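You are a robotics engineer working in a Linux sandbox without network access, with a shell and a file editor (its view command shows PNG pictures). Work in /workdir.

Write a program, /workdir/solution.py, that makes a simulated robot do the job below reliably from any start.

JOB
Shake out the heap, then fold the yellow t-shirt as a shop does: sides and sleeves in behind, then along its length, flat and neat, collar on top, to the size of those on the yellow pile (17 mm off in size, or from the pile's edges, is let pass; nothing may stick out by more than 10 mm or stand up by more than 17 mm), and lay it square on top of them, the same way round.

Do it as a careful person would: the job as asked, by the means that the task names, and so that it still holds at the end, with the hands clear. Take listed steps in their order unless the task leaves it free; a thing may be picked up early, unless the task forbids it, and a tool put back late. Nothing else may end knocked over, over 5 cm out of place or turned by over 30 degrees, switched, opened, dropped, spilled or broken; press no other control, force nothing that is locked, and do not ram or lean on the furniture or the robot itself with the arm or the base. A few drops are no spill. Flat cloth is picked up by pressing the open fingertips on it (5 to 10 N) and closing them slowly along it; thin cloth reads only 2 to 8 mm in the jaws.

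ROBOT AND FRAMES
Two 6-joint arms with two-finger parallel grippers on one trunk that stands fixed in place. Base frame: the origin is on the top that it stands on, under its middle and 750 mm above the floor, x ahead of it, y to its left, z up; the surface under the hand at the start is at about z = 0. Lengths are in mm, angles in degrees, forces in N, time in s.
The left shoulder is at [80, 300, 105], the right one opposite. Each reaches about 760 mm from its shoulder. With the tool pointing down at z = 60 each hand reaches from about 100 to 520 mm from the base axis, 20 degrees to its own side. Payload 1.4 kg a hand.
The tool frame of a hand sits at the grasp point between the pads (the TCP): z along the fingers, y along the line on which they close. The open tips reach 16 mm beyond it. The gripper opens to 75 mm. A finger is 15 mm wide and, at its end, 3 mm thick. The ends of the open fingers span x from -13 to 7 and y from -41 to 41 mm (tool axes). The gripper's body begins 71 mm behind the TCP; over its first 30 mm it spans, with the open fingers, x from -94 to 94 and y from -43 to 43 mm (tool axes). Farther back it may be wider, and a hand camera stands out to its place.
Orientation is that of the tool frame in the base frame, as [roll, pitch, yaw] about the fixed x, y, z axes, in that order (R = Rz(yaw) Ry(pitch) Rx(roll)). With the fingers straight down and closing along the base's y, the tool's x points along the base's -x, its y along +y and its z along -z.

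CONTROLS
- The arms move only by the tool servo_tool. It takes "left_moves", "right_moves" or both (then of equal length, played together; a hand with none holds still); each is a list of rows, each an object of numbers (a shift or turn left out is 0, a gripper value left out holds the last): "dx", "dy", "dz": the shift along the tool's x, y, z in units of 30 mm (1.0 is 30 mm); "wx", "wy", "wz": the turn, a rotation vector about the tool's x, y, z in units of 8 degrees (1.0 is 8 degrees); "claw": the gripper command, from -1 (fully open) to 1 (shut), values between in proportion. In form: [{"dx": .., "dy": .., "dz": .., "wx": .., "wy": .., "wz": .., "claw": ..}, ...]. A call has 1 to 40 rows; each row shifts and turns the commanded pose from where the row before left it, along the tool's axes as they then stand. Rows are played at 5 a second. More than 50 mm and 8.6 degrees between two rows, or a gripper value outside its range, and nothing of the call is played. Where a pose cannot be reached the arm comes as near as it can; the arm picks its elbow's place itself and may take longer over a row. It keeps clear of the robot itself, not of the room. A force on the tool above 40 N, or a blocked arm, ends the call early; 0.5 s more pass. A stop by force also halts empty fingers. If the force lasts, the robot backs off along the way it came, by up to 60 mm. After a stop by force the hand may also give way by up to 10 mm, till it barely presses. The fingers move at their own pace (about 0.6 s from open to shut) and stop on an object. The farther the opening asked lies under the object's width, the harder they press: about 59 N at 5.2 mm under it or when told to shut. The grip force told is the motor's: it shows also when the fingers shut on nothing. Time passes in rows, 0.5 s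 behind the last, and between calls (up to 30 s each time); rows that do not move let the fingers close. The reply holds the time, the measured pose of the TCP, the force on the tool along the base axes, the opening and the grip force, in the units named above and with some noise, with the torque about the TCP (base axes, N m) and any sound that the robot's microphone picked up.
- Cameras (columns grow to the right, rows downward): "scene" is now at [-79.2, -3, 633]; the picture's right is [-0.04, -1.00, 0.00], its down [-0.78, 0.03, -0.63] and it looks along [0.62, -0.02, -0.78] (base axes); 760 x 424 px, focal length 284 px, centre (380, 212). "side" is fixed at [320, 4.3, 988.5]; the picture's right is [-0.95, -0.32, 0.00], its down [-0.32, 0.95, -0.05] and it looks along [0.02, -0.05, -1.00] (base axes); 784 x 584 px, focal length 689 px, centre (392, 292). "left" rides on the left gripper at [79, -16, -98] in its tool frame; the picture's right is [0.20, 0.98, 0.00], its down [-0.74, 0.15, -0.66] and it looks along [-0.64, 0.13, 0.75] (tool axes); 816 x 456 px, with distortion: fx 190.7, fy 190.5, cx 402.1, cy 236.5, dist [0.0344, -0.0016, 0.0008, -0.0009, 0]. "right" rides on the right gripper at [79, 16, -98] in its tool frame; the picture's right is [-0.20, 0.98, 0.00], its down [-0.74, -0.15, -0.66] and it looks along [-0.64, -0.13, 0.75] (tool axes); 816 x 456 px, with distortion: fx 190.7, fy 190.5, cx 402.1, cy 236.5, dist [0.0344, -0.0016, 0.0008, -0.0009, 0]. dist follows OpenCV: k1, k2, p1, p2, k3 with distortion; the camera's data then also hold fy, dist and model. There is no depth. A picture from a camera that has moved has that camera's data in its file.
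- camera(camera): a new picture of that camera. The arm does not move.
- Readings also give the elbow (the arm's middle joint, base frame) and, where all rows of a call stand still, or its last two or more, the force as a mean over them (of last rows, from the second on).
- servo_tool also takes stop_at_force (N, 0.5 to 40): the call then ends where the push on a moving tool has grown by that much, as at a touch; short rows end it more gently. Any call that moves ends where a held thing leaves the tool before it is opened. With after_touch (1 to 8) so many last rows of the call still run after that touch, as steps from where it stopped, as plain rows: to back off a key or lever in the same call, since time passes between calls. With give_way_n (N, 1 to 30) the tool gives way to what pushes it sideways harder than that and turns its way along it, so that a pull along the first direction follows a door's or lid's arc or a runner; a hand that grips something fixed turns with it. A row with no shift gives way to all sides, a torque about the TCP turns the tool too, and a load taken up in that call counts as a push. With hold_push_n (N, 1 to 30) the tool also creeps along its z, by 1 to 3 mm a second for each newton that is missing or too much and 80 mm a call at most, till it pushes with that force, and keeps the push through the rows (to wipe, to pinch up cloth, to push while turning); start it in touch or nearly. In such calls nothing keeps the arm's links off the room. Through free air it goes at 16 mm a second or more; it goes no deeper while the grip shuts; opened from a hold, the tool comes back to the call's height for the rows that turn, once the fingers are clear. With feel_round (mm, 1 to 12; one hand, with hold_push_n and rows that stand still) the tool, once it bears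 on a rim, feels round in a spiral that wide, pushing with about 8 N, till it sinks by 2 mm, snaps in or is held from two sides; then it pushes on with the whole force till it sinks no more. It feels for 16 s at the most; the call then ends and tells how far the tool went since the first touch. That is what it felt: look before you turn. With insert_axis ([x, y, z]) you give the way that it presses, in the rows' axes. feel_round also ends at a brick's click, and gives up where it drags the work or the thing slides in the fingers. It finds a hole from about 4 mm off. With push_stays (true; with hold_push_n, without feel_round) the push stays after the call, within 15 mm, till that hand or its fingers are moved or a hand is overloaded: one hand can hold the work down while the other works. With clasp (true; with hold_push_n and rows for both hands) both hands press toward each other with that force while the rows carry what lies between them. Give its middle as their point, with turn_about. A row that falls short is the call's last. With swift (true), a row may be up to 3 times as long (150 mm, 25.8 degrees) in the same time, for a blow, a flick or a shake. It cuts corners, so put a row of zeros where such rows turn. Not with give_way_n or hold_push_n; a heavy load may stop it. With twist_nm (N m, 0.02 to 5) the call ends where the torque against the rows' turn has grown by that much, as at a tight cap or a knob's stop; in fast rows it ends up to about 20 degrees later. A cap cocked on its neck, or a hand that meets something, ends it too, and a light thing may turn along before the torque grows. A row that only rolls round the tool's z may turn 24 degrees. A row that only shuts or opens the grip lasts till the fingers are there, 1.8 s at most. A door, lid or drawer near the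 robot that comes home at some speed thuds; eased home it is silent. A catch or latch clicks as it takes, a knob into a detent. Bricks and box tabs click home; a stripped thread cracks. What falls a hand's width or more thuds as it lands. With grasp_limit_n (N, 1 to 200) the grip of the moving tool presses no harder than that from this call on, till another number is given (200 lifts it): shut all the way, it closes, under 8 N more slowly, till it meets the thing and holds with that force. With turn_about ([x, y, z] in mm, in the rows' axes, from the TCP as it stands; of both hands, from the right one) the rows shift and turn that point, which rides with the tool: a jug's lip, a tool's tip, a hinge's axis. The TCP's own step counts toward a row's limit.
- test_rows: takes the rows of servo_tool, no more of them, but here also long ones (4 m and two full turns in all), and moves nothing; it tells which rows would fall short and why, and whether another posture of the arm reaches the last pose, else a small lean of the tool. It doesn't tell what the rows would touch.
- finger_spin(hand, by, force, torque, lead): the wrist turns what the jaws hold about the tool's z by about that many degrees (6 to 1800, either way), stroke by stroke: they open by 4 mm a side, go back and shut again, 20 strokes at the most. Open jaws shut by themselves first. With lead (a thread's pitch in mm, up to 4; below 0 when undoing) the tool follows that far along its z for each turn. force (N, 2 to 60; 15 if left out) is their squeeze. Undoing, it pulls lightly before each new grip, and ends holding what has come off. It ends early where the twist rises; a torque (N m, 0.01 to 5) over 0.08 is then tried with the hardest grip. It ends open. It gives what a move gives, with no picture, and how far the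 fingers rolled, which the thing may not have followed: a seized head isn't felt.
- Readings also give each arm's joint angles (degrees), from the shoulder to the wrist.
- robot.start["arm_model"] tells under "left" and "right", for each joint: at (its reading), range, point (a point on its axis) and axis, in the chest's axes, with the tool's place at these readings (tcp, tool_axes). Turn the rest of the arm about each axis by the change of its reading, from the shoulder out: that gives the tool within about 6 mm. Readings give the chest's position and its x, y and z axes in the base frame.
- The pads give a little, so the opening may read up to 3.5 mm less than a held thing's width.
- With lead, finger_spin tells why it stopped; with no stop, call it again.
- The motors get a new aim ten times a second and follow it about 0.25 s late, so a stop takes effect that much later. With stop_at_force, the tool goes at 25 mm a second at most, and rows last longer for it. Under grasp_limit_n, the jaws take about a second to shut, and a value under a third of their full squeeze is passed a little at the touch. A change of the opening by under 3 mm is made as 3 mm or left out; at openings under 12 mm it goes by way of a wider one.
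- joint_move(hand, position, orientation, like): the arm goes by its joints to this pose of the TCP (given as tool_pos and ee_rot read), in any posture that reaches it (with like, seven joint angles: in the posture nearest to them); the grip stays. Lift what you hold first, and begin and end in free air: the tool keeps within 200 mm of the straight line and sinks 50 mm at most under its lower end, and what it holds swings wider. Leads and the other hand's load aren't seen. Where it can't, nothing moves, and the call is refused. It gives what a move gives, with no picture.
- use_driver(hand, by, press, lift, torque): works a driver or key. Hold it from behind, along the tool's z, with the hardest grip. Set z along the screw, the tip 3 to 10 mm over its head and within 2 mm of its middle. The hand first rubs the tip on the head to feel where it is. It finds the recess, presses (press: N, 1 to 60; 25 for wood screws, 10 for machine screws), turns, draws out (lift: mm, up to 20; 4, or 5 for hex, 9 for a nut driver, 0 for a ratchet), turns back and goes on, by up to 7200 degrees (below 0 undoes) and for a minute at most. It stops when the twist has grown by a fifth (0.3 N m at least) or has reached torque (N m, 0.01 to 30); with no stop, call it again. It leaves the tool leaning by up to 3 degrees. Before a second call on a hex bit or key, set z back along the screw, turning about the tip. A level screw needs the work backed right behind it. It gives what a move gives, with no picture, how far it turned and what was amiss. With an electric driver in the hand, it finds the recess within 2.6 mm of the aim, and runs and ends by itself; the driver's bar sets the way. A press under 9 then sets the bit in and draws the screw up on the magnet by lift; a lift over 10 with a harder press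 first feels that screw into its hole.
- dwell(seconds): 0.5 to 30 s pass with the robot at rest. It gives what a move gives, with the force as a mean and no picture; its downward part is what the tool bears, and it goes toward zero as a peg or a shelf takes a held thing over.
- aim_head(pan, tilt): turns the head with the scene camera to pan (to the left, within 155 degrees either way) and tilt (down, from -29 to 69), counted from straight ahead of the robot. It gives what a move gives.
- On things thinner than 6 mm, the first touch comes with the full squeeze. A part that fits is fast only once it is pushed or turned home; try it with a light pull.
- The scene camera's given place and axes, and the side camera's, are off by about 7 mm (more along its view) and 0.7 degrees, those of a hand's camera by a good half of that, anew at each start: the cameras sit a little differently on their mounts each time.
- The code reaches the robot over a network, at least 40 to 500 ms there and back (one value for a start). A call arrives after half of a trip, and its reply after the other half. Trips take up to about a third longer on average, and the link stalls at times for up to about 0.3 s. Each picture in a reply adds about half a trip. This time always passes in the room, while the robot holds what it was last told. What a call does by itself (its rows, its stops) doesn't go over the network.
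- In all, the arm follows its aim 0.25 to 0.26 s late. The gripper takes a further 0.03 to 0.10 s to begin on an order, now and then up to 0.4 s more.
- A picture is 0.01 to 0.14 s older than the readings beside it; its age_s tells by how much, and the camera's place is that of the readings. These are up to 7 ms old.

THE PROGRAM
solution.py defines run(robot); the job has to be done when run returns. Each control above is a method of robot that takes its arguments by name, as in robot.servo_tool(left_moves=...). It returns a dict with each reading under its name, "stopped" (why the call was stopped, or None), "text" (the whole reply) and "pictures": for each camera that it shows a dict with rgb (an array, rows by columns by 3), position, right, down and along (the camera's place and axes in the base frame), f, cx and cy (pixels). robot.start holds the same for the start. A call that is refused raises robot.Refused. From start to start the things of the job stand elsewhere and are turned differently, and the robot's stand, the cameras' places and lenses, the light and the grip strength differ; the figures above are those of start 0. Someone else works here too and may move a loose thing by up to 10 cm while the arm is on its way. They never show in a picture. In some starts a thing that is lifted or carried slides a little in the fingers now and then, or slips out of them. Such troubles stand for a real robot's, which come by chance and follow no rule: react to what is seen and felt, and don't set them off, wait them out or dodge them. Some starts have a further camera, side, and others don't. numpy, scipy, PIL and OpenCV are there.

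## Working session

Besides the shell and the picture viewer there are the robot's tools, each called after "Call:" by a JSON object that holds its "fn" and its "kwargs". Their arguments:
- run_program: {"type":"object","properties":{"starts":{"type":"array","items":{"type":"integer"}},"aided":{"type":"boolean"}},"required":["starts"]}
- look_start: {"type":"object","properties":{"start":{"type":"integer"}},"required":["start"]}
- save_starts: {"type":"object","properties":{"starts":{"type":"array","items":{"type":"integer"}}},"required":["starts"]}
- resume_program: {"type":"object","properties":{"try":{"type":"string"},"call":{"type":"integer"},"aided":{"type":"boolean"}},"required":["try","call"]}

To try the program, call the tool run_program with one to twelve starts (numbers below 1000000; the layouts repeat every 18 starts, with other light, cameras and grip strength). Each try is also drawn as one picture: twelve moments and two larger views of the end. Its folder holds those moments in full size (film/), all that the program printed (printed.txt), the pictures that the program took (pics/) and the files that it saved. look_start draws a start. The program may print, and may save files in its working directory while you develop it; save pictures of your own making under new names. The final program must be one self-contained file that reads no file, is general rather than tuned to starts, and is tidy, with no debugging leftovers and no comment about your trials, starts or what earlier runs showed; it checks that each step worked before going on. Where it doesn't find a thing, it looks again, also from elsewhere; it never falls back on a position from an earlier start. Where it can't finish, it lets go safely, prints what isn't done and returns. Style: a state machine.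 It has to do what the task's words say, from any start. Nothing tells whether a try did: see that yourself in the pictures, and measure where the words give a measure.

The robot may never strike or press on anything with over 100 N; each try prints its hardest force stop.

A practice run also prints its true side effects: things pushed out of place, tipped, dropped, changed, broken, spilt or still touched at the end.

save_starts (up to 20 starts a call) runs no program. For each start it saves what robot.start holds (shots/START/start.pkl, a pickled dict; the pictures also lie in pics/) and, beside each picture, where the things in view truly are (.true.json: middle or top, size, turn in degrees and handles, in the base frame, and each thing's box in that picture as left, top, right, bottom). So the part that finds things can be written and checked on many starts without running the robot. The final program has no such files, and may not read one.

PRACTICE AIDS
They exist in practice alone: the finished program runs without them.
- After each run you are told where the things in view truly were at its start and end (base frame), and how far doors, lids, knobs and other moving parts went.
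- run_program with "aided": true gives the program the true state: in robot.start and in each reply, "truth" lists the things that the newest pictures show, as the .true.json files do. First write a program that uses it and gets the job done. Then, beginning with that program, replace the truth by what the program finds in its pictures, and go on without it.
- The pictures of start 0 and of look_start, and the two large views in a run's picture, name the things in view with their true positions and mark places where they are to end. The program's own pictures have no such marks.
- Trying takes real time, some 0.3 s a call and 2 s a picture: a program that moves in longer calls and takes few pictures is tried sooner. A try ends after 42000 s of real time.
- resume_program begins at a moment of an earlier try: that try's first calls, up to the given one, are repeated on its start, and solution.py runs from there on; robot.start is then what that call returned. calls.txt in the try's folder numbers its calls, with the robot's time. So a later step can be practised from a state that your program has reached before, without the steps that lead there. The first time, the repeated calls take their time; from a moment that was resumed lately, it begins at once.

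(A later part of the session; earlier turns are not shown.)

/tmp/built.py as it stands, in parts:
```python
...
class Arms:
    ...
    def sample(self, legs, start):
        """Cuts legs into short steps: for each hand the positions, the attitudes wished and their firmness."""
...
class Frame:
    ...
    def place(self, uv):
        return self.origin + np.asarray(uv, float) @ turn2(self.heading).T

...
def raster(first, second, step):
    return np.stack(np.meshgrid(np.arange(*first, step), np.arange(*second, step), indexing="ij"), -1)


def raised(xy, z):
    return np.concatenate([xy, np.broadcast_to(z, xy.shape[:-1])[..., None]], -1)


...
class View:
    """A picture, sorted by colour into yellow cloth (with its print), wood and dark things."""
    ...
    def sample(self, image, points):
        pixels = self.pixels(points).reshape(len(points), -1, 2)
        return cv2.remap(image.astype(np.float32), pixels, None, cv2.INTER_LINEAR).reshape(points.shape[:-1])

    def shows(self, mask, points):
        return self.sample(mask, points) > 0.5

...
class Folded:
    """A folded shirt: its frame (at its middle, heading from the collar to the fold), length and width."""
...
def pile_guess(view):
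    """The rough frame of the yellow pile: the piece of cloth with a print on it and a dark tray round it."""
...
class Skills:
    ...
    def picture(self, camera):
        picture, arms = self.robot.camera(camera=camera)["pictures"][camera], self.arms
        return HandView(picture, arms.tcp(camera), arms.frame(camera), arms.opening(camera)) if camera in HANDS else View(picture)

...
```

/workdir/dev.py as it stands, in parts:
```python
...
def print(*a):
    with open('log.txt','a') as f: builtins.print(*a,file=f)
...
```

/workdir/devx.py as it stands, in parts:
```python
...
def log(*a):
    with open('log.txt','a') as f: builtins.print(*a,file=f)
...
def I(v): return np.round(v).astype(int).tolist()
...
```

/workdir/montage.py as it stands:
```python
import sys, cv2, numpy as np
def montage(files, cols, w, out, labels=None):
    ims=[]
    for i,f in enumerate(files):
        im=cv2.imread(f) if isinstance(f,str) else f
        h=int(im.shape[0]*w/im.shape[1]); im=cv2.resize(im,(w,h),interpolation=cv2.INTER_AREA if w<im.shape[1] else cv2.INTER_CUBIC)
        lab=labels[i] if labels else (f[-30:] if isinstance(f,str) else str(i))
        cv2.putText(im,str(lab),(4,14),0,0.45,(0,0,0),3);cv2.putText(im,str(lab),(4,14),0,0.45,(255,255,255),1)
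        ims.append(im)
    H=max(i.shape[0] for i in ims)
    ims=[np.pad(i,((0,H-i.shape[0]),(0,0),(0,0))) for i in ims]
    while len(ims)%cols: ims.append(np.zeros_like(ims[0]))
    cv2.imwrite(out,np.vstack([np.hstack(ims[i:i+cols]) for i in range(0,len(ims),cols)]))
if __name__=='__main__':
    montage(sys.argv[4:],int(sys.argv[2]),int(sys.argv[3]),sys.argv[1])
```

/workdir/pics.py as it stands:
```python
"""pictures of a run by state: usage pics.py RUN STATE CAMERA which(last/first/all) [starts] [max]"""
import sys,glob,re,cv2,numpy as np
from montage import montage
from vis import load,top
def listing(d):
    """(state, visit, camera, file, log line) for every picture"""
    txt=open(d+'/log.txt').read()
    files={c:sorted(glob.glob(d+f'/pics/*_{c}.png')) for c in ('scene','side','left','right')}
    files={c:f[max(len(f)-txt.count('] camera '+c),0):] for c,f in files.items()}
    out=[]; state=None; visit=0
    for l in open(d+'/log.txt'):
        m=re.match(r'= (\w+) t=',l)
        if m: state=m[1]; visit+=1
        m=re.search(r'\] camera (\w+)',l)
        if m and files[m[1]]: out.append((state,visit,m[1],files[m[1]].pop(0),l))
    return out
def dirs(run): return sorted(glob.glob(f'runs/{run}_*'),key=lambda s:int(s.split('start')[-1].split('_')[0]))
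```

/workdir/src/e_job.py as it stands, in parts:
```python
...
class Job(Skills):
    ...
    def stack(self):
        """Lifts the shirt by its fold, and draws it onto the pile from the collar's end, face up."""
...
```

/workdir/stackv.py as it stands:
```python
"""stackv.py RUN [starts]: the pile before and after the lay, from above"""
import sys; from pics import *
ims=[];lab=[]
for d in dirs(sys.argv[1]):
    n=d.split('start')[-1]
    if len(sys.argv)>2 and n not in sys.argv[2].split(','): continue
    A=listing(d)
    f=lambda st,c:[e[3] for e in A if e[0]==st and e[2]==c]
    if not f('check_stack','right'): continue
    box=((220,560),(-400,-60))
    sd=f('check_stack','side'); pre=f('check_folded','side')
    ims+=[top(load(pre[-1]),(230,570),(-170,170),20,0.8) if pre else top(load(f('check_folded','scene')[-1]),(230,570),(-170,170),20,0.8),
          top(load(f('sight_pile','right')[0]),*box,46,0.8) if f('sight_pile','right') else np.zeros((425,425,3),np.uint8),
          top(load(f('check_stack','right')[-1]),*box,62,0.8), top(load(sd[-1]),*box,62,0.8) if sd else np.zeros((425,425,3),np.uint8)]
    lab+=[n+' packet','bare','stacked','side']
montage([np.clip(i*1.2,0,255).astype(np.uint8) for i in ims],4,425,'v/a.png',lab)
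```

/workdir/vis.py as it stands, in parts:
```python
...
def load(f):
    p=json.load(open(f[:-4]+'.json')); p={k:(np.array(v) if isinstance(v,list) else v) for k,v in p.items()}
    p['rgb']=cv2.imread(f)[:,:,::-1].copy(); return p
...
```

```bash
cd /workdir && python stackv.py 062 && for n in 170 174 178; do echo $n; awk '/^= check_folded/{p=1} p&&(/TRUTH/||/^= /||/match/)' runs/062_start$n/log.txt | cut -c1-330; done
```

```text
170
= check_folded t=289.2 #119
    TRUTH {"name": "yellow t-shirt", "centre": [395.0, 3.0, 12.0], "corners": [[301.0, 98.0, 12.0], [303.0, -89.0, 21.0], [509.0, -74.0, 7.0], [490.0, 102.0, 7.0]], "top_z": 37.0, "own_corners": [[509.0, -29.0, 5.0], [502.0, 30.0, 5.0], [433.0, -15.0, 10.0], [438.0, -27.0, 11.0]], "lies_open": 0.28, "neck": [493.0, 8.0, 2.0]}
    TRUTH {"name": "folded yellow t-shirt", "centre": [338.0, -446.0, 35.0], "size": [189.0, 229.0, 21.0], "yaw": 96.0, "tilt": 0, "foot_top_z": [25.0, 46.0]}
    TRUTH {"name": "folded yellow t-shirt", "centre": [334.0, -445.0, 14.0], "size": [189.0, 229.0, 21.0], "yaw": 95.0, "tilt": 0, "foot_top_z": [2.0, 26.0]}
    TRUTH {"name": "stock tray", "centre": [337.0, -443.0, 11.0], "size": [230.0, 280.0, 22.0], "yaw": 96.0, "tilt": 0, "foot_top_z": [0.0, 22.0]}
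=   bundle [207, 189, 180] [407, 3] misfit [-17, 3] bulge 4
= fetch_tray t=289.2 #121
= fetch_tray t=309.4 #131
= sight_pile t=313.5 #134
    match right [441, -281] offset [-2, 3] level -4 moved 3
    match left [435, -169] offset [4, 10] level 5 moved 11
= stack t=343.6 #146
=   fold end [-108, 73]
=   fold end [-102, -73]
    match left [306, 75] offset [-16, -2] level 6 moved 3
    match right [311, -71] offset [-9, 6] level 1 moved 2
    match left [306, 75] offset [-15, -4] level 4 moved 3
    match right [311, -71] offset [-9, 6] level -0 moved 0
=   across [76, -74]
= check_stack t=377.6 #158
    TRUTH {"name": "yellow t-shirt", "centre": [407.0, -221.0, 58.0], "corners": [[284.0, -135.0, 49.0], [307.0, -311.0, 68.0], [502.0, -310.0, 64.0], [497.0, -120.0, 49.0]], "top_z": 81.0, "own_corners": [[316.0, -296.0, 53.0], [324.0, -144.0, 51.0], [354.0, -230.0, 51.0], [357.0, -255.0, 64.0]], "lies_open": 0.29, "neck": [291
    TRUTH {"name": "folded yellow t-shirt", "centre": [394.0, -234.0, 35.0], "size": [189.0, 229.0, 21.0], "yaw": 90.0, "tilt": 0, "foot_top_z": [25.0, 46.0]}
    TRUTH {"name": "folded yellow t-shirt", "centre": [392.0, -228.0, 14.0], "size": [189.0, 229.0, 21.0], "yaw": 88.0, "tilt": 0, "foot_top_z": [2.0, 26.0]}
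    TRUTH {"name": "stock tray", "centre": [391.0, -225.0, 11.0], "size": [230.0, 280.0, 22.0], "yaw": 90.0, "tilt": 0, "foot_top_z": [0.0, 22.0]}
=   stacked bare [222, 179] print [-12, 1] over [6, 4, 6, 4, 6, 12, -10] bulge 5
= return_tray t=386.3 #162
    TRUTH {"name": "yellow t-shirt", "centre": [407.0, -221.0, 58.0], "corners": [[284.0, -135.0, 49.0], [307.0, -311.0, 68.0], [502.0, -310.0, 64.0], [497.0, -120.0, 49.0]], "top_z": 81.0, "own_corners": [[316.0, -296.0, 53.0], [324.0, -144.0, 51.0], [354.0, -230.0, 51.0], [357.0, -255.0, 64.0]], "lies_open": 0.29, "neck": [291
    TRUTH {"name": "folded yellow t-shirt", "centre": [394.0, -234.0, 35.0], "size": [189.0, 229.0, 21.0], "yaw": 90.0, "tilt": 0, "foot_top_z": [25.0, 46.0]}
    TRUTH {"name": "folded yellow t-shirt", "centre": [392.0, -228.0, 14.0], "size": [189.0, 229.0, 21.0], "yaw": 88.0, "tilt": 0, "foot_top_z": [2.0, 26.0]}
    TRUTH {"name": "stock tray", "centre": [391.0, -225.0, 11.0], "size": [230.0, 280.0, 22.0], "yaw": 90.0, "tilt": 0, "foot_top_z": [0.0, 22.0]}
= return_tray t=404.0 #172
    TRUTH {"name": "yellow t-shirt", "centre": [342.0, -435.0, 58.0], "corners": [[211.0, -360.0, 49.0], [250.0, -534.0, 68.0], [446.0, -514.0, 64.0], [422.0, -326.0, 49.0]], "top_z": 81.0, "own_corners": [[258.0, -519.0, 53.0], [252.0, -366.0, 51.0], [290.0, -449.0, 51.0], [295.0, -474.0, 63.0]], "lies_open": 0.29, "neck": [226
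    TRUTH {"name": "folded yellow t-shirt", "centre": [330.0, -450.0, 35.0], "size": [189.0, 229.0, 21.0], "yaw": 96.0, "tilt": 0, "foot_top_z": [25.0, 46.0]}
    TRUTH {"name": "folded yellow t-shirt", "centre": [326.0, -448.0, 14.0], "size": [189.0, 229.0, 21.0], "yaw": 94.0, "tilt": 0, "foot_top_z": [2.0, 26.0]}
    TRUTH {"name": "stock tray", "centre": [326.0, -441.0, 11.0], "size": [230.0, 280.0, 22.0], "yaw": 96.0, "tilt": 0, "foot_top_z": [0.0, 22.0]}
= END t=408.5 real 4107
174
= check_folded t=312.6 #145
    TRUTH {"name": "yellow t-shirt", "centre": [392.0, 2.0, 11.0], "corners": [[297.0, 98.0, 13.0], [297.0, -88.0, 16.0], [506.0, -73.0, 2.0], [479.0, 112.0, 8.0]], "top_z": 32.0, "own_corners": [[501.0, -16.0, 2.0], [504.0, 20.0, 2.0], [429.0, 12.0, 5.0], [420.0, -33.0, 5.0]], "lies_open": 0.29, "neck": [489.0, 5.0, 2.0]}
    TRUTH {"name": "folded yellow t-shirt", "centre": [310.0, -402.0, 35.0], "size": [189.0, 229.0, 21.0], "yaw": 90.0, "tilt": 0, "foot_top_z": [25.0, 46.0]}
    TRUTH {"name": "folded yellow t-shirt", "centre": [309.0, -396.0, 14.0], "size": [189.0, 229.0, 21.0], "yaw": 88.0, "tilt": 0, "foot_top_z": [2.0, 26.0]}
    TRUTH {"name": "stock tray", "centre": [310.0, -399.0, 11.0], "size": [230.0, 280.0, 22.0], "yaw": 89.0, "tilt": 0, "foot_top_z": [0.0, 22.0]}
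=   bundle [212, 204, 177] [394, 6] misfit [-14, 19] bulge 2
= fetch_tray t=312.6 #147
= fetch_tray t=330.0 #157
= sight_pile t=333.8 #160
    match right [440, -284] offset [4, -6] level -5 moved 8
    match left [436, -172] offset [9, 9] level 5 moved 13
= stack t=361.3 #172
=   fold end [-104, 74]
=   fold end [-104, -74]
    match left [301, 86] offset [2, -4] level 6 moved 4
    match right [292, -63] offset [6, -6] level -1 moved 2
    match left [301, 86] offset [2, -8] level 4 moved 3
    match right [292, -63] offset [6, -4] level -2 moved 2
=   across [79, -76]
= check_stack t=392.4 #184
    TRUTH {"name": "yellow t-shirt", "centre": [426.0, -230.0, 59.0], "corners": [[309.0, -145.0, 52.0], [347.0, -340.0, 49.0], [514.0, -317.0, 59.0], [504.0, -128.0, 56.0]], "top_z": 86.0, "own_corners": [[329.0, -280.0, 51.0], [330.0, -192.0, 53.0], [399.0, -246.0, 64.0], [391.0, -257.0, 76.0]], "lies_open": 0.28, "neck": [316
    TRUTH {"name": "folded yellow t-shirt", "centre": [397.0, -245.0, 35.0], "size": [189.0, 229.0, 21.0], "yaw": 89.0, "tilt": 0, "foot_top_z": [25.0, 46.0]}
    TRUTH {"name": "folded yellow t-shirt", "centre": [396.0, -238.0, 14.0], "size": [189.0, 229.0, 21.0], "yaw": 88.0, "tilt": 0, "foot_top_z": [2.0, 26.0]}
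    TRUTH {"name": "stock tray", "centre": [397.0, -241.0, 11.0], "size": [230.0, 280.0, 22.0], "yaw": 89.0, "tilt": 0, "foot_top_z": [0.0, 22.0]}
=   stacked bare [220, 178] print [10, 4] over [5, 11, 4, 1, 12, 14, -14] bulge 5
= return_tray t=400.1 #188
    TRUTH {"name": "yellow t-shirt", "centre": [426.0, -230.0, 59.0], "corners": [[309.0, -145.0, 52.0], [347.0, -340.0, 49.0], [514.0, -317.0, 59.0], [504.0, -128.0, 56.0]], "top_z": 86.0, "own_corners": [[329.0, -280.0, 51.0], [330.0, -192.0, 53.0], [399.0, -246.0, 64.0], [391.0, -257.0, 76.0]], "lies_open": 0.28, "neck": [316
    TRUTH {"name": "folded yellow t-shirt", "centre": [397.0, -245.0, 35.0], "size": [189.0, 229.0, 21.0], "yaw": 89.0, "tilt": 0, "foot_top_z": [25.0, 46.0]}
    TRUTH {"name": "folded yellow t-shirt", "centre": [396.0, -238.0, 14.0], "size": [189.0, 229.0, 21.0], "yaw": 88.0, "tilt": 0, "foot_top_z": [2.0, 26.0]}
    TRUTH {"name": "stock tray", "centre": [397.0, -241.0, 11.0], "size": [230.0, 280.0, 22.0], "yaw": 89.0, "tilt": 0, "foot_top_z": [0.0, 22.0]}
= return_tray t=413.7 #198
    TRUTH {"name": "yellow t-shirt", "centre": [382.0, -194.0, 59.0], "corners": [[272.0, -102.0, 52.0], [297.0, -299.0, 49.0], [465.0, -286.0, 59.0], [466.0, -97.0, 56.0]], "top_z": 86.0, "own_corners": [[283.0, -238.0, 51.0], [289.0, -150.0, 53.0], [355.0, -208.0, 64.0], [346.0, -218.0, 76.0]], "lies_open": 0.27, "neck": [272.
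    TRUTH {"name": "folded yellow t-shirt", "centre": [353.0, -207.0, 35.0], "size": [189.0, 229.0, 21.0], "yaw": 86.0, "tilt": 0, "foot_top_z": [25.0, 46.0]}
    TRUTH {"name": "folded yellow t-shirt", "centre": [352.0, -197.0, 14.0], "size": [189.0, 229.0, 21.0], "yaw": 84.0, "tilt": 0, "foot_top_z": [2.0, 26.0]}
    TRUTH {"name": "stock tray", "centre": [353.0, -203.0, 11.0], "size": [230.0, 280.0, 22.0], "yaw": 85.0, "tilt": 0, "foot_top_z": [0.0, 22.0]}
= END t=417.4 real 4153
178
= check_folded t=377.4 #184
    TRUTH {"name": "yellow t-shirt", "centre": [365.0, 29.0, 11.0], "corners": [[266.0, 110.0, 14.0], [280.0, -67.0, 21.0], [488.0, -33.0, 15.0], [477.0, 110.0, 21.0]], "top_z": 36.0, "own_corners": [[484.0, 15.0, 2.0], [477.0, 63.0, 2.0], [386.0, -15.0, 11.0], [388.0, 25.0, 20.0]], "lies_open": 0.27, "neck": [460.0, 44.0, 2.0]}
    TRUTH {"name": "folded yellow t-shirt", "centre": [321.0, -454.0, 35.0], "size": [189.0, 229.0, 21.0], "yaw": 114.0, "tilt": 0, "foot_top_z": [25.0, 46.0]}
    TRUTH {"name": "folded yellow t-shirt", "centre": [318.0, -448.0, 14.0], "size": [189.0, 229.0, 21.0], "yaw": 112.0, "tilt": 0, "foot_top_z": [2.0, 26.0]}
    TRUTH {"name": "stock tray", "centre": [320.0, -451.0, 11.0], "size": [230.0, 280.0, 22.0], "yaw": 113.0, "tilt": 0, "foot_top_z": [0.0, 22.0]}
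=   bundle [214, 182, 186] [383, 30] misfit [-7, -5] bulge 5
= fetch_tray t=377.4 #186
= fetch_tray t=395.4 #196
= sight_pile t=399.1 #199
    match right [430, -269] offset [2, 12] level -5 moved 12
    match left [419, -158] offset [0, 12] level 0 moved 12
= stack t=426.7 #212
=   fold end [-106, 68]
=   fold end [-106, -66]
    match left [276, 88] offset [-8, 3] level 6 moved 2
    match right [288, -46] offset [-18, 8] level 1 moved 2
    match left [276, 88] offset [-6, 0] level 3 moved 3
    match right [288, -46] offset [-16, 10] level -3 moved 3
=   across [71, -71]
= check_stack t=459.5 #225
    TRUTH {"name": "yellow t-shirt", "centre": [394.0, -208.0, 59.0], "corners": [[273.0, -128.0, 54.0], [307.0, -316.0, 62.0], [490.0, -287.0, 66.0], [479.0, -110.0, 64.0]], "top_z": 83.0, "own_corners": [[302.0, -296.0, 57.0], [303.0, -149.0, 56.0], [351.0, -250.0, 66.0], [369.0, -218.0, 57.0]], "lies_open": 0.28, "neck": [281
    TRUTH {"name": "folded yellow t-shirt", "centre": [377.0, -220.0, 35.0], "size": [189.0, 229.0, 21.0], "yaw": 95.0, "tilt": 0, "foot_top_z": [25.0, 46.0]}
    TRUTH {"name": "folded yellow t-shirt", "centre": [373.0, -218.0, 14.0], "size": [189.0, 229.0, 21.0], "yaw": 94.0, "tilt": 0, "foot_top_z": [2.0, 26.0]}
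    TRUTH {"name": "stock tray", "centre": [377.0, -217.0, 11.0], "size": [230.0, 280.0, 22.0], "yaw": 95.0, "tilt": 0, "foot_top_z": [0.0, 22.0]}
=   stacked bare [225, 182] print [-5, 11] over [11, 1, 9, 0, 4, 13, -14] bulge 9
= return_tray t=466.9 #229
    TRUTH {"name": "yellow t-shirt", "centre": [394.0, -208.0, 59.0], "corners": [[273.0, -128.0, 54.0], [307.0, -316.0, 62.0], [490.0, -287.0, 66.0], [479.0, -110.0, 64.0]], "top_z": 83.0, "own_corners": [[302.0, -296.0, 57.0], [303.0, -149.0, 56.0], [351.0, -250.0, 66.0], [369.0, -218.0, 57.0]], "lies_open": 0.28, "neck": [281
    TRUTH {"name": "folded yellow t-shirt", "centre": [377.0, -220.0, 35.0], "size": [189.0, 229.0, 21.0], "yaw": 95.0, "tilt": 0, "foot_top_z": [25.0, 46.0]}
    TRUTH {"name": "folded yellow t-shirt", "centre": [373.0, -218.0, 14.0], "size": [189.0, 229.0, 21.0], "yaw": 94.0, "tilt": 0, "foot_top_z": [2.0, 26.0]}
    TRUTH {"name": "stock tray", "centre": [377.0, -217.0, 11.0], "size": [230.0, 280.0, 22.0], "yaw": 95.0, "tilt": 0, "foot_top_z": [0.0, 22.0]}
= return_tray t=482.3 #239
    TRUTH {"name": "yellow t-shirt", "centre": [314.0, -438.0, 59.0], "corners": [[171.0, -416.0, 53.0], [280.0, -573.0, 62.0], [434.0, -471.0, 66.0], [351.0, -314.0, 64.0]], "top_z": 83.0, "own_corners": [[267.0, -557.0, 57.0], [207.0, -423.0, 56.0], [293.0, -495.0, 66.0], [296.0, -458.0, 57.0]], "lies_open": 0.29, "neck": [213
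    TRUTH {"name": "folded yellow t-shirt", "centre": [304.0, -457.0, 35.0], "size": [189.0, 229.0, 21.0], "yaw": 120.0, "tilt": 0, "foot_top_z": [25.0, 46.0]}
    TRUTH {"name": "folded yellow t-shirt", "centre": [301.0, -449.0, 14.0], "size": [189.0, 229.0, 21.0], "yaw": 118.0, "tilt": 0, "foot_top_z": [2.0, 26.0]}
    TRUTH {"name": "stock tray", "centre": [302.0, -455.0, 11.0], "size": [230.0, 280.0, 22.0], "yaw": 119.0, "tilt": 0, "foot_top_z": [0.0, 22.0]}
= STOP
= END t=482.3 real 4727
```

View /workdir/v/a.png

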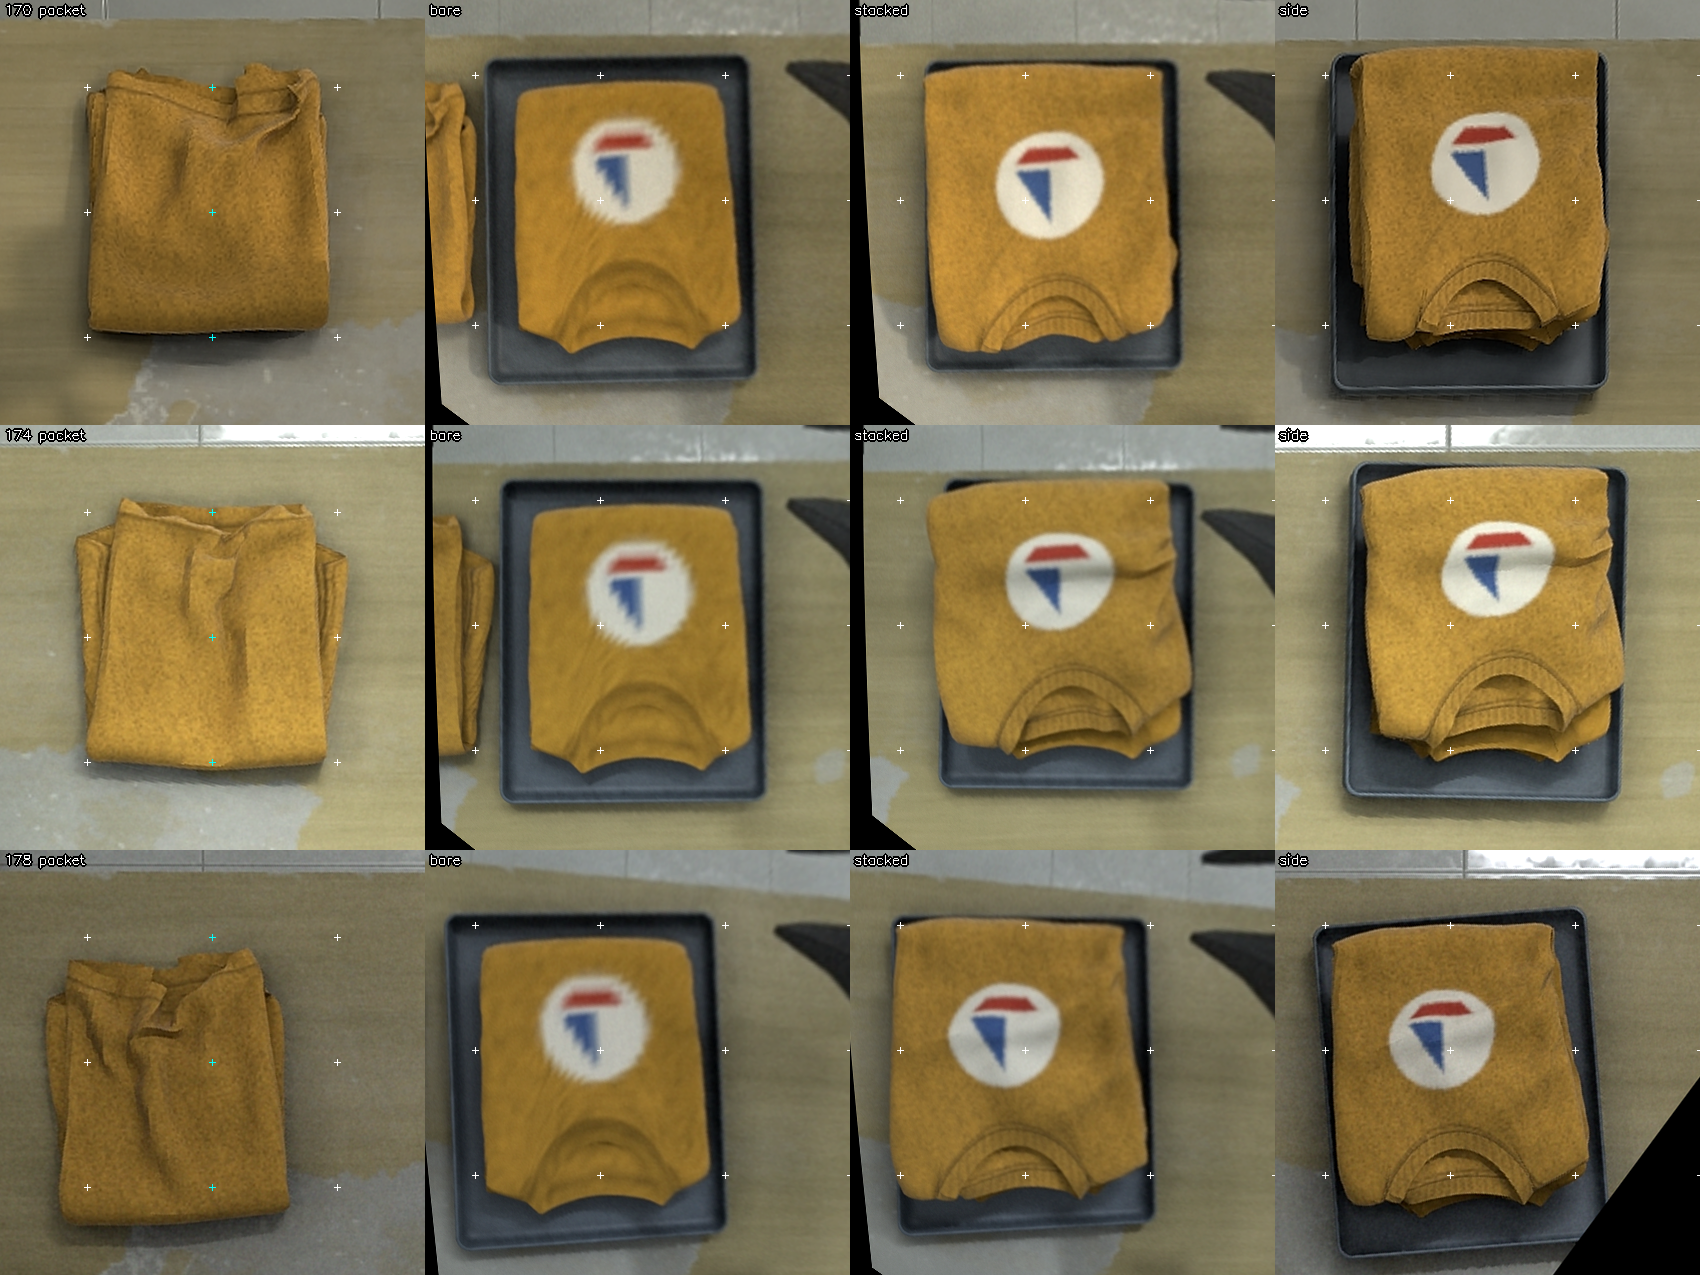

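```bash
cd /workdir && for n in 169 173 177; do echo $n; awk '/^= sight_pile/{p++} p==1' runs/062_start$n/log.txt | cut -c1-230; done; python - <<'EOF'
import cv2,numpy as np
from pics import *
ims=[];lab=[]
for n in (169,173,177,170):
    A=[e for e in listing(f'runs/062_start{n}') if e[0]=='sight_pile']; v=A[0][1]; A=[e for e in A if e[1]==v]
    for e in A:
        if e[2]=='scene' or e is A[1]: continue
        ims.append(cv2.imread(e[3])); lab.append(f'{n} {e[2]}')
montage(ims,2,816,'v/a.png',lab)
EOF
```

```text
169
= sight_pile t=209.6 #124
 #125 [2325s t=210.4]    | l1 [270,320,399] e[0,0,-1] a[62,6,5] F[0,-1,0] g21.8/0 | r1 [270,-319,400] e[0,1,0] a[62,-6,-5] F[0,-1,-1] g16.4/0
 #126 [2325s t=] camera scene  [[496,-41,2],[507,-8,1],[398,-63,7],[418,17,13]] n[480,-3,1] open 0.28 top 36.0
 #127 [2328s t=213.9]    | r14 [437,-304,282] e[-1,1,0] a[29,14,-88] F[-1,0,-2] g19.6/0
 #128 [2328s t=] camera right 
 #129 [2332s t=219.3]    | r23 [447,-303,98] e[1,2,1] a[9,20,94] F[5,-1,1] g58.4/0
 #130 [2333s t=] camera right 
 #131 [2334s t=221.0]    | r5 [449,-304,62] e[2,1,11] a[9,20,94] F[2,0,7] g58.4/0
    match right [447, -305] offset [-16, 10] level -5 moved 20
 #132 [2338s t=224.4]    | r14 [331,-318,230] e[1,2,0] a[26,-2,-4] F[1,1,1] g58.4/0
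 #133 [2340s t=228.1]    | l15 [442,-194,100] e[1,0,3] a[15,-46,-91] F[7,-8,2] g60.0/0
 #134 [2341s t=] camera left 
 #135 [2344s t=230.2]    | l7 [454,-210,80] e[12,-17,39] a[15,-46,-91] F[2,-3,5] g59.8/0
= TROUBLE Trouble the cloth is no longer where it was seen | line ['match_all', 'match', 'match']
 #136 [2346s t=231.6]    | l3 [442,-191,109] e[1,2,2] a[15,-46,-91] F[-8,9,-2] g29.8/0 | r3 [330,-319,293] e[0,1,-2] a[34,-2,-4] F[0,1,-1] g30.4/0
 #137 [2349s t=234.5]    | l12 [331,320,229] e[1,0,-1] a[26,2,4] F[3,-2,3] g29.8/0
 #138 [2349s t=235.5]    | r2 [330,-319,230] e[0,1,0] a[26,-2,-4] F[0,1,0] g30.4/0
173
= sight_pile t=281.4 #147
 #148 [3277s t=282.8]    | l1 [273,321,399] e[3,1,-1] a[62,6,5] F[1,0,1] g21.6/0 | r1 [273,-320,403] e[3,0,3] a[62,-6,-5] F[1,0,-1] g15.7/0
 #149 [3278s t=284.0] aim_head  
 #150 [3278s t=] camera scene  [[500,-4,2],[485,39,2],[410,11,5],[420,-2,10]] n[482,25,2] open 0.28 top 35.0
 #151 [3281s t=288.0]    | r14 [428,-303,284] e[3,0,1] a[29,14,-88] F[-1,0,-1] g18.7/0
 #152 [3282s t=] camera right 
 #153 [3286s t=294.3]    | r23 [438,-302,98] e[4,1,1] a[9,20,94] F[1,-1,0] g60.6/0
 #154 [3286s t=] camera right 
 #155 [3288s t=296.4]    | r5 [439,-304,65] e[4,0,13] a[9,20,94] F[2,0,8] g60.6/0
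    match right [434, -303] offset [3, -6] level -2 moved 7
 #156 [3292s t=300.2]    | r14 [332,-318,231] e[2,2,1] a[26,-2,-4] F[2,-1,4] g60.6/0
 #157 [3295s t=303.7]    | l14 [430,-189,98] e[0,2,1] a[13,-44,-91] F[1,-2,1] g60.3/0
 #158 [3295s t=] camera left 
 #159 [3297s t=306.2]    | l7 [433,-196,57] e[4,-5,16] a[13,-44,-91] F[2,-2,1] g60.2/0
= TROUBLE Trouble the cloth is no longer where it was seen | line ['match_all', 'match', 'match']
 #160 [3300s t=307.8]    | l3 [429,-190,102] e[0,1,-4] a[13,-44,-91] F[-6,7,-2] g30.2/0 | r3 [331,-320,293] e[1,0,-2] a[34,-2,-4] F[-1,1,-3] g29.8/0
 #161 [3302s t=310.9]    | l12 [331,320,232] e[1,0,2] a[26,2,4] F[-2,0,-5] g30.2/0
 #162 [3303s t=312.1]    | r2 [331,-318,230] e[1,2,0] a[26,-2,-4] F[1,0,1] g29.8/0
177
= sight_pile t=312.5 #138
 #139 [3254s t=314.2]    | l1 [271,321,400] e[1,1,0] a[62,6,5] F[0,-1,-1] g21.8/0 | r1 [270,-322,400] e[0,-2,0] a[62,-6,-5] F[-1,0,-2] g16.4/0
 #140 [3255s t=] camera scene  [[497,-23,5],[507,34,1],[401,-28,8],[420,52,10]] n[484,19,2] open 0.27 top 31.0
 #141 [3257s t=318.6]    | r14 [437,-270,284] e[0,-2,1] a[29,14,-87] F[-1,1,-2] g19.4/0
 #142 [3258s t=] camera right 
 #143 [3262s t=324.9]    | r23 [446,-269,99] e[1,-1,2] a[9,21,95] F[5,0,1] g58.4/0
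 #144 [3262s t=] camera right 
 #145 [3264s t=327.4]    | r5 [447,-269,63] e[2,-1,12] a[9,21,95] F[2,-1,6] g58.4/0
    match right [445, -268] offset [-15, 2] level -3 moved 15
 #146 [3268s t=331.2]    | r14 [331,-319,231] e[1,1,1] a[26,-2,-4] F[-2,-1,-2] g58.4/0
 #147 [3270s t=334.9]    | l14 [445,-155,94] e[5,1,-2] a[10,-40,-91] F[2,-1,0] g59.8/0
 #148 [3271s t=] camera left 
 #149 [3274s t=337.6]    | l6 [450,-166,69] e[10,-9,28] a[10,-40,-91] F[3,-3,7] g59.8/0
= TROUBLE Trouble the cloth is no longer where it was seen | line ['match_all', 'match', 'match']
 #150 [3277s t=339.3]    | l3 [441,-156,105] e[1,1,-1] a[10,-40,-91] F[-4,4,-2] g29.8/0 | r3 [331,-321,296] e[1,-1,1] a[34,-2,-4] F[1,1,-1] g30.4/0
 #151 [3279s t=342.6]    | l12 [333,321,230] e[3,1,0] a[26,2,4] F[2,0,2] g29.8/0
 #152 [3280s t=344.0]    | r2 [331,-320,232] e[1,0,2] a[26,-2,-4] F[2,0,3] g30.4/0
```

View /workdir/v/a.png

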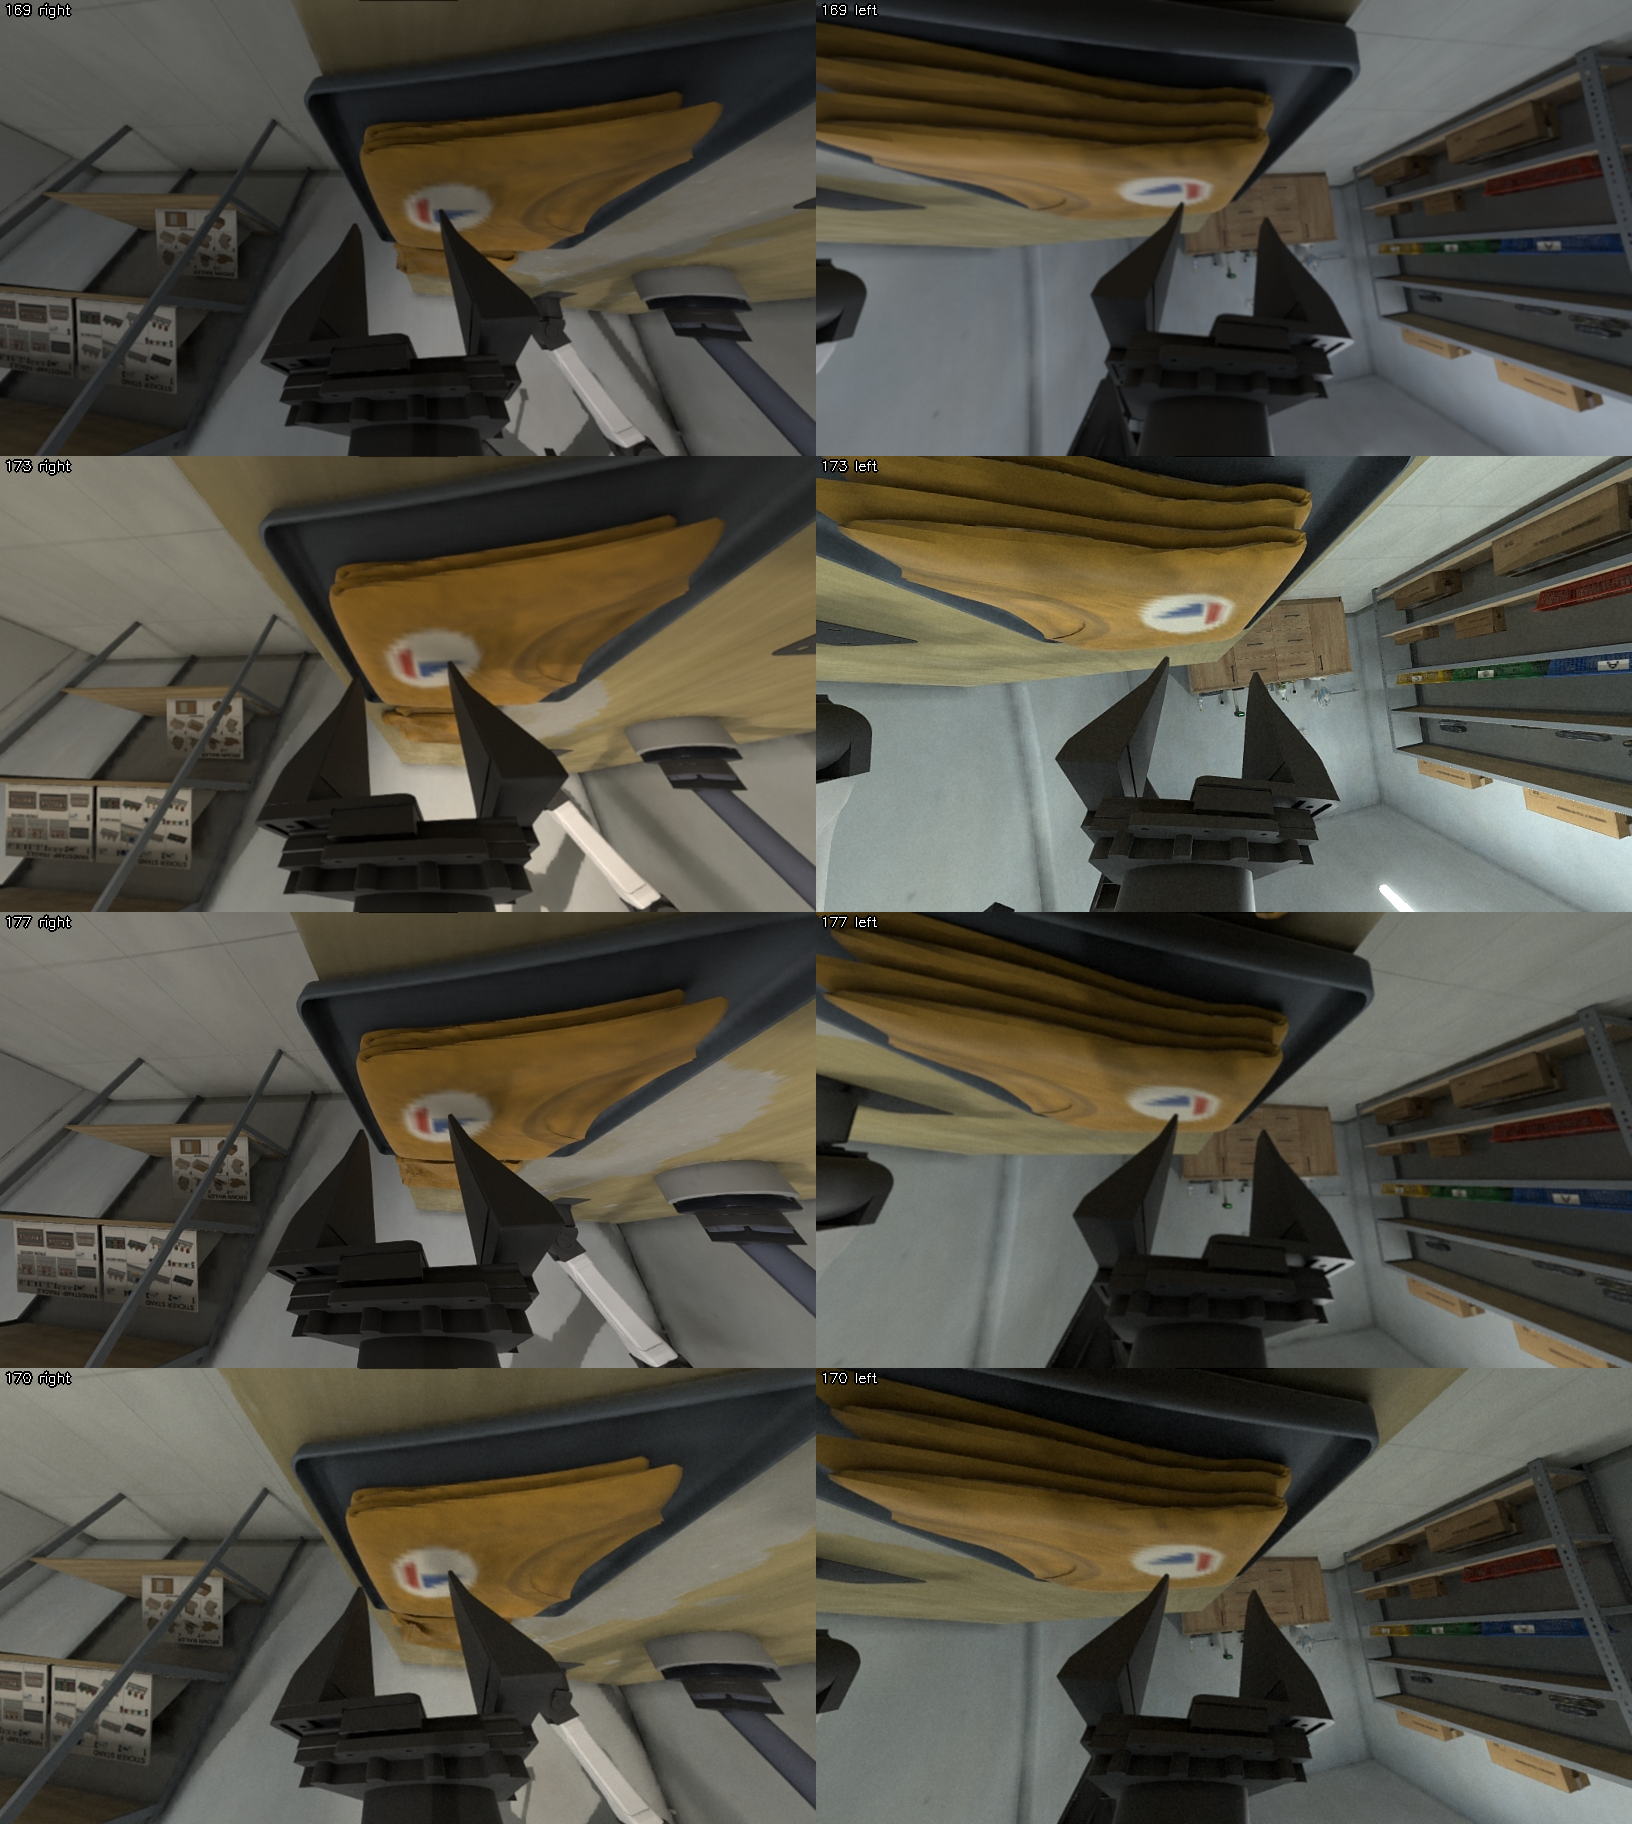

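```bash
cd /workdir && cat > /tmp/sp.py <<'EOF'
import sys,os,re; sys.path.insert(0,'/workdir'); os.chdir('/workdir')
exec(open('devx.py').read())
from pics import *
ims=[];lab=[]
for n in (169,173,177,170,174,178):
    d=f'runs/062_start{n}'; A=[e for e in listing(d) if e[0]=='sight_pile']; v=A[0][1]; A=[e for e in A if e[1]==v]
    sc=View(load(A[0][3])); pile=Folded(sc,pile_guess(sc),(PILE_TOP-6,RIM_TOP)); fr=pile.frame
    txt=open(d+'/log.txt').read().split('= sight_pile')[1]
    z={h:[int(m) for m in re.findall(r'\| '+h[0]+r'\d+ \[\d+,-?\d+,(\d+)\]',txt)] for h in HANDS}
    grid=raster((-130,130),(-130,130),1.0)
    def show(view,z):
        P=raised(fr.place(grid),z); im=np.stack([view.sample(view.picture['rgb'][...,k],P) for k in (2,1,0)],-1)*1.3
        im=np.clip(im,0,255).astype(np.uint8).copy(); m=view.shows(view.print,P).astype(np.uint8)
        c,_=cv2.findContours(m,cv2.RETR_LIST,cv2.CHAIN_APPROX_NONE); cv2.drawContours(im,c,-1,(0,255,0),1)
        c,_=cv2.findContours(sc.shows(sc.print,raised(fr.place(grid),46)).astype(np.uint8),cv2.RETR_LIST,cv2.CHAIN_APPROX_NONE); cv2.drawContours(im,c,-1,(255,0,255),1)
        return im[::-1,::-1].copy()
    L=View(load(A[3][3])); R=View(load(A[2][3]))
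    print(n,z,I(L.position),I(R.position))
    ims+=[show(sc,46),show(R,42),show(L,38),show(L,46),show(L,54),show(L,62)]; lab+=[f'{n} scene','R42','L38','L46','L54','L62']
montage(ims,6,260,'v/a.png',lab)
EOF
python /tmp/sp.py; for n in 170 174 178; do awk '/^= sight_pile/{p=1} /^= check_stack/{p=0} p' runs/062_start$n/log.txt | grep "| " | cut -c1-200 | sed -n '3,20p'; echo; done
```

```text
169 {'left': [399, 100, 80, 109, 229], 'right': [400, 282, 98, 62, 230, 293, 230]} [412, -70, 105] [424, -412, 160]
173 {'left': [399, 98, 57, 102, 232], 'right': [403, 284, 98, 65, 231, 293, 230]} [401, -67, 110] [415, -410, 159]
177 {'left': [400, 94, 69, 105, 230], 'right': [400, 284, 99, 63, 231, 296, 232]} [416, -34, 115] [424, -377, 160]
170 {'left': [400, 97, 72, 230, 70, 37, 31, 279, 95, 399, 399, 400, 400], 'right': [400, 285, 100, 63, 231, 68, 33, 26, 269, 84, 400, 284, 400, 401, 73, 30, 27, 30, 30, 149, 401]} [407, -47, 112] [421, -389, 162]
174 {'left': [399, 94, 72, 227, 71, 37, 31, 281, 93, 398, 398, 398, 399], 'right': [400, 281, 96, 62, 230, 62, 32, 25, 269, 82, 402, 282, 400, 400, 70, 27, 25, 24, 24, 148, 398]} [408, -50, 110] [418, -390, 158]
178 {'left': [401, 101, 67, 231, 70, 36, 36, 31, 273, 89, 402, 402, 402], 'right': [400, 284, 100, 62, 231, 67, 31, 31, 25, 267, 83, 403, 283, 401, 402, 72, 29, 26, 30, 30, 148]} [386, -38, 122] [415, -378, 161]
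 #139 [3664s t=326.6]    | r23 [442,-281,100] e[1,0,3] a[8,21,95] F[1,1,0] g60.9/0
 #141 [3667s t=329.2]    | r5 [443,-280,63] e[2,1,11] a[8,21,95] F[3,-1,6] g60.9/0
 #142 [3671s t=333.1]    | r14 [331,-318,231] e[1,2,1] a[26,-2,-4] F[-3,-1,-3] g60.9/0
 #143 [3673s t=336.9]    | l14 [436,-169,97] e[1,0,1] a[12,-42,-91] F[6,-7,1] g60.0/0
 #145 [3677s t=339.9]    | l7 [444,-181,72] e[9,-12,30] a[12,-42,-91] F[1,-1,5] g60.0/0
 #146 [3681s t=343.6]    | l14 [332,320,230] e[2,0,0] a[26,2,4] F[0,0,0] g60.0/0
 #149 [3686s t=350.1]    | l15 [292,70,70] e[2,0,1] a[26,-42,-102] F[0,0,2] g63.0/0 | r15 [304,-67,68] e[1,0,3] a[31,20,95] F[1,1,1] g63.9/0
 #152 [3694s t=353.3]    | l4 [290,73,37] e[0,0,6] a[26,-42,-102] F[-5,6,11] g63.0/0 | r4 [302,-66,33] e[0,0,7] a[31,20,95] F[-4,-2,8] g63.9/0
 #153 [3815s t=360.6]    | l6 [307,70,31] e[3,-3,6] a[26,-42,-102] F[0,0,1] g6.9/14 | r6 [318,-64,26] e[1,2,5] a[31,20,95] F[-1,-1,1] g7.8/21
 #154 [3909s t=366.1]    | l21 [261,-153,279] e[-4,-5,-1] a[50,-43,-109] F[-1,4,-3] g6.6/12 | r21 [264,-301,269] e[-3,4,-2] a[49,26,104] F[1,2,1] g7.5/20
 #156 [3988s t=370.8]    | l15 [449,-144,95] e[-1,-6,8] a[12,-39,-91] F[-1,2,2] g6.3/11 | r15 [455,-291,84] e[3,4,6] a[10,20,95] F[0,1,1] g7.2/19
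 #158 [4059s t=377.6]    | l26 [272,319,399] e[2,-1,-1] a[62,6,5] F[0,-2,-3] g21.9/0 | r26 [270,-321,400] e[0,-1,0] a[62,-6,-5] F[0,2,-3] g22.2/0

 #165 [3752s t=345.4]    | r23 [442,-282,96] e[2,2,-1] a[9,20,94] F[1,-1,1] g60.1/0
 #167 [3754s t=347.7]    | r5 [442,-282,62] e[2,1,11] a[9,20,94] F[0,1,6] g60.1/0
 #168 [3758s t=351.3]    | r14 [334,-319,230] e[4,1,0] a[26,-2,-4] F[4,-1,3] g60.1/0
 #169 [3760s t=355.0]    | l14 [433,-174,94] e[-4,-2,-3] a[11,-42,-92] F[5,-4,2] g59.7/0
 #171 [3764s t=357.7]    | l7 [443,-186,72] e[7,-14,31] a[11,-42,-92] F[1,-2,5] g59.7/0
 #172 [3768s t=361.3]    | l14 [333,320,227] e[3,0,-3] a[26,2,4] F[-3,0,-3] g59.7/0
 #175 [3772s t=367.0]    | l14 [301,75,71] e[-1,-2,2] a[25,-41,-104] F[1,0,2] g62.8/0 | r14 [298,-65,62] e[1,2,0] a[32,16,92] F[0,1,3] g63.2/0
 #178 [3778s t=369.5]    | l4 [302,79,37] e[0,-2,6] a[25,-41,-104] F[-4,2,8] g62.8/0 | r4 [299,-67,32] e[1,2,7] a[32,16,92] F[-4,-2,8] g62.8/0
 #179 [3906s t=376.7]    | l6 [319,78,31] e[2,-3,5] a[25,-41,-104] F[-1,0,2] g8.6/14 | r6 [316,-67,25] e[3,4,5] a[32,16,92] F[-2,-1,2] g8.6/17
 #180 [3982s t=381.7]    | l20 [266,-149,281] e[-3,-3,1] a[50,-42,-109] F[2,-6,3] g8.2/12 | r20 [267,-308,269] e[-3,7,-1] a[55,22,101] F[0,-2,2] g7.8/15
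 #182 [4054s t=386.0]    | l15 [455,-147,93] e[-1,-7,6] a[11,-37,-92] F[-4,3,-1] g8.2/11 | r15 [461,-306,82] e[4,3,5] a[11,18,94] F[0,2,3] g7.4/13
 #184 [4121s t=392.4]    | l26 [271,321,398] e[1,1,-2] a[62,6,5] F[0,-2,-3] g22.2/0 | r26 [271,-318,402] e[1,2,2] a[62,-6,-5] F[1,-1,-1] g21.8/0

 #205 [4440s t=411.4]    | r23 [432,-269,100] e[3,1,3] a[8,21,97] F[2,0,1] g58.3/0
 #207 [4443s t=413.5]    | r5 [433,-268,62] e[3,1,10] a[8,21,97] F[0,0,6] g58.3/0
 #208 [4446s t=417.3]    | r15 [331,-318,231] e[1,2,1] a[26,-2,-4] F[-1,1,-1] g58.3/0
 #209 [4448s t=420.8]    | l14 [418,-159,101] e[0,-1,5] a[12,-39,-88] F[-6,5,-2] g60.5/0
 #211 [4451s t=423.1]    | l6 [424,-168,67] e[6,-10,25] a[12,-39,-88] F[2,-3,6] g60.5/0
 #212 [4454s t=426.7]    | l14 [331,320,231] e[1,0,1] a[26,2,4] F[0,-1,-2] g60.5/0
 #215 [4459s t=432.9]    | l15 [266,89,70] e[-2,-2,1] a[26,-38,-97] F[2,-2,2] g63.2/0 | r15 [271,-39,67] e[1,1,3] a[28,25,101] F[0,0,1] g64.2/0
 #218 [4461s t=435.4]    | l5 [268,90,36] e[-1,-1,6] a[30,-41,-97] F[-3,3,8] g63.2/0 | r5 [271,-37,31] e[1,1,5] a[28,25,101] F[-2,-1,5] g64.2/0
 #219 [4462s t=436.4]    | l1 [268,90,36] e[-1,-1,8] a[30,-41,-97] F[-7,8,13] g63.2/0 | r1 [272,-37,31] e[2,1,8] a[28,25,101] F[-3,-2,6] g64.2/0
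 #220 [4530s t=443.6]    | l6 [287,90,31] e[2,-4,7] a[30,-41,-97] F[-2,0,1] g7.4/28 | r6 [285,-36,25] e[2,2,5] a[28,25,101] F[-1,0,2] g7.1/25
 #221 [4586s t=448.7]    | l21 [241,-150,273] e[-7,-2,-2] a[50,-44,-108] F[0,5,-4] g7.1/27 | r21 [263,-285,267] e[-1,3,-4] a[47,31,108] F[1,3,-1] g6.8/24
 #223 [4635s t=452.9]    | l15 [427,-133,89] e[-2,-4,6] a[14,-41,-89] F[-3,2,-1] g6.8/25 | r15 [446,-267,83] e[2,4,6] a[4,23,98] F[-1,0,2] g6.5/22
 #225 [4678s t=459.5]    | l27 [270,320,402] e[0,0,2] a[62,6,5] F[0,0,2] g22.0/0 | r27 [272,-320,403] e[2,0,3] a[62,-6,-5] F[0,2,3] g22.3/0
```

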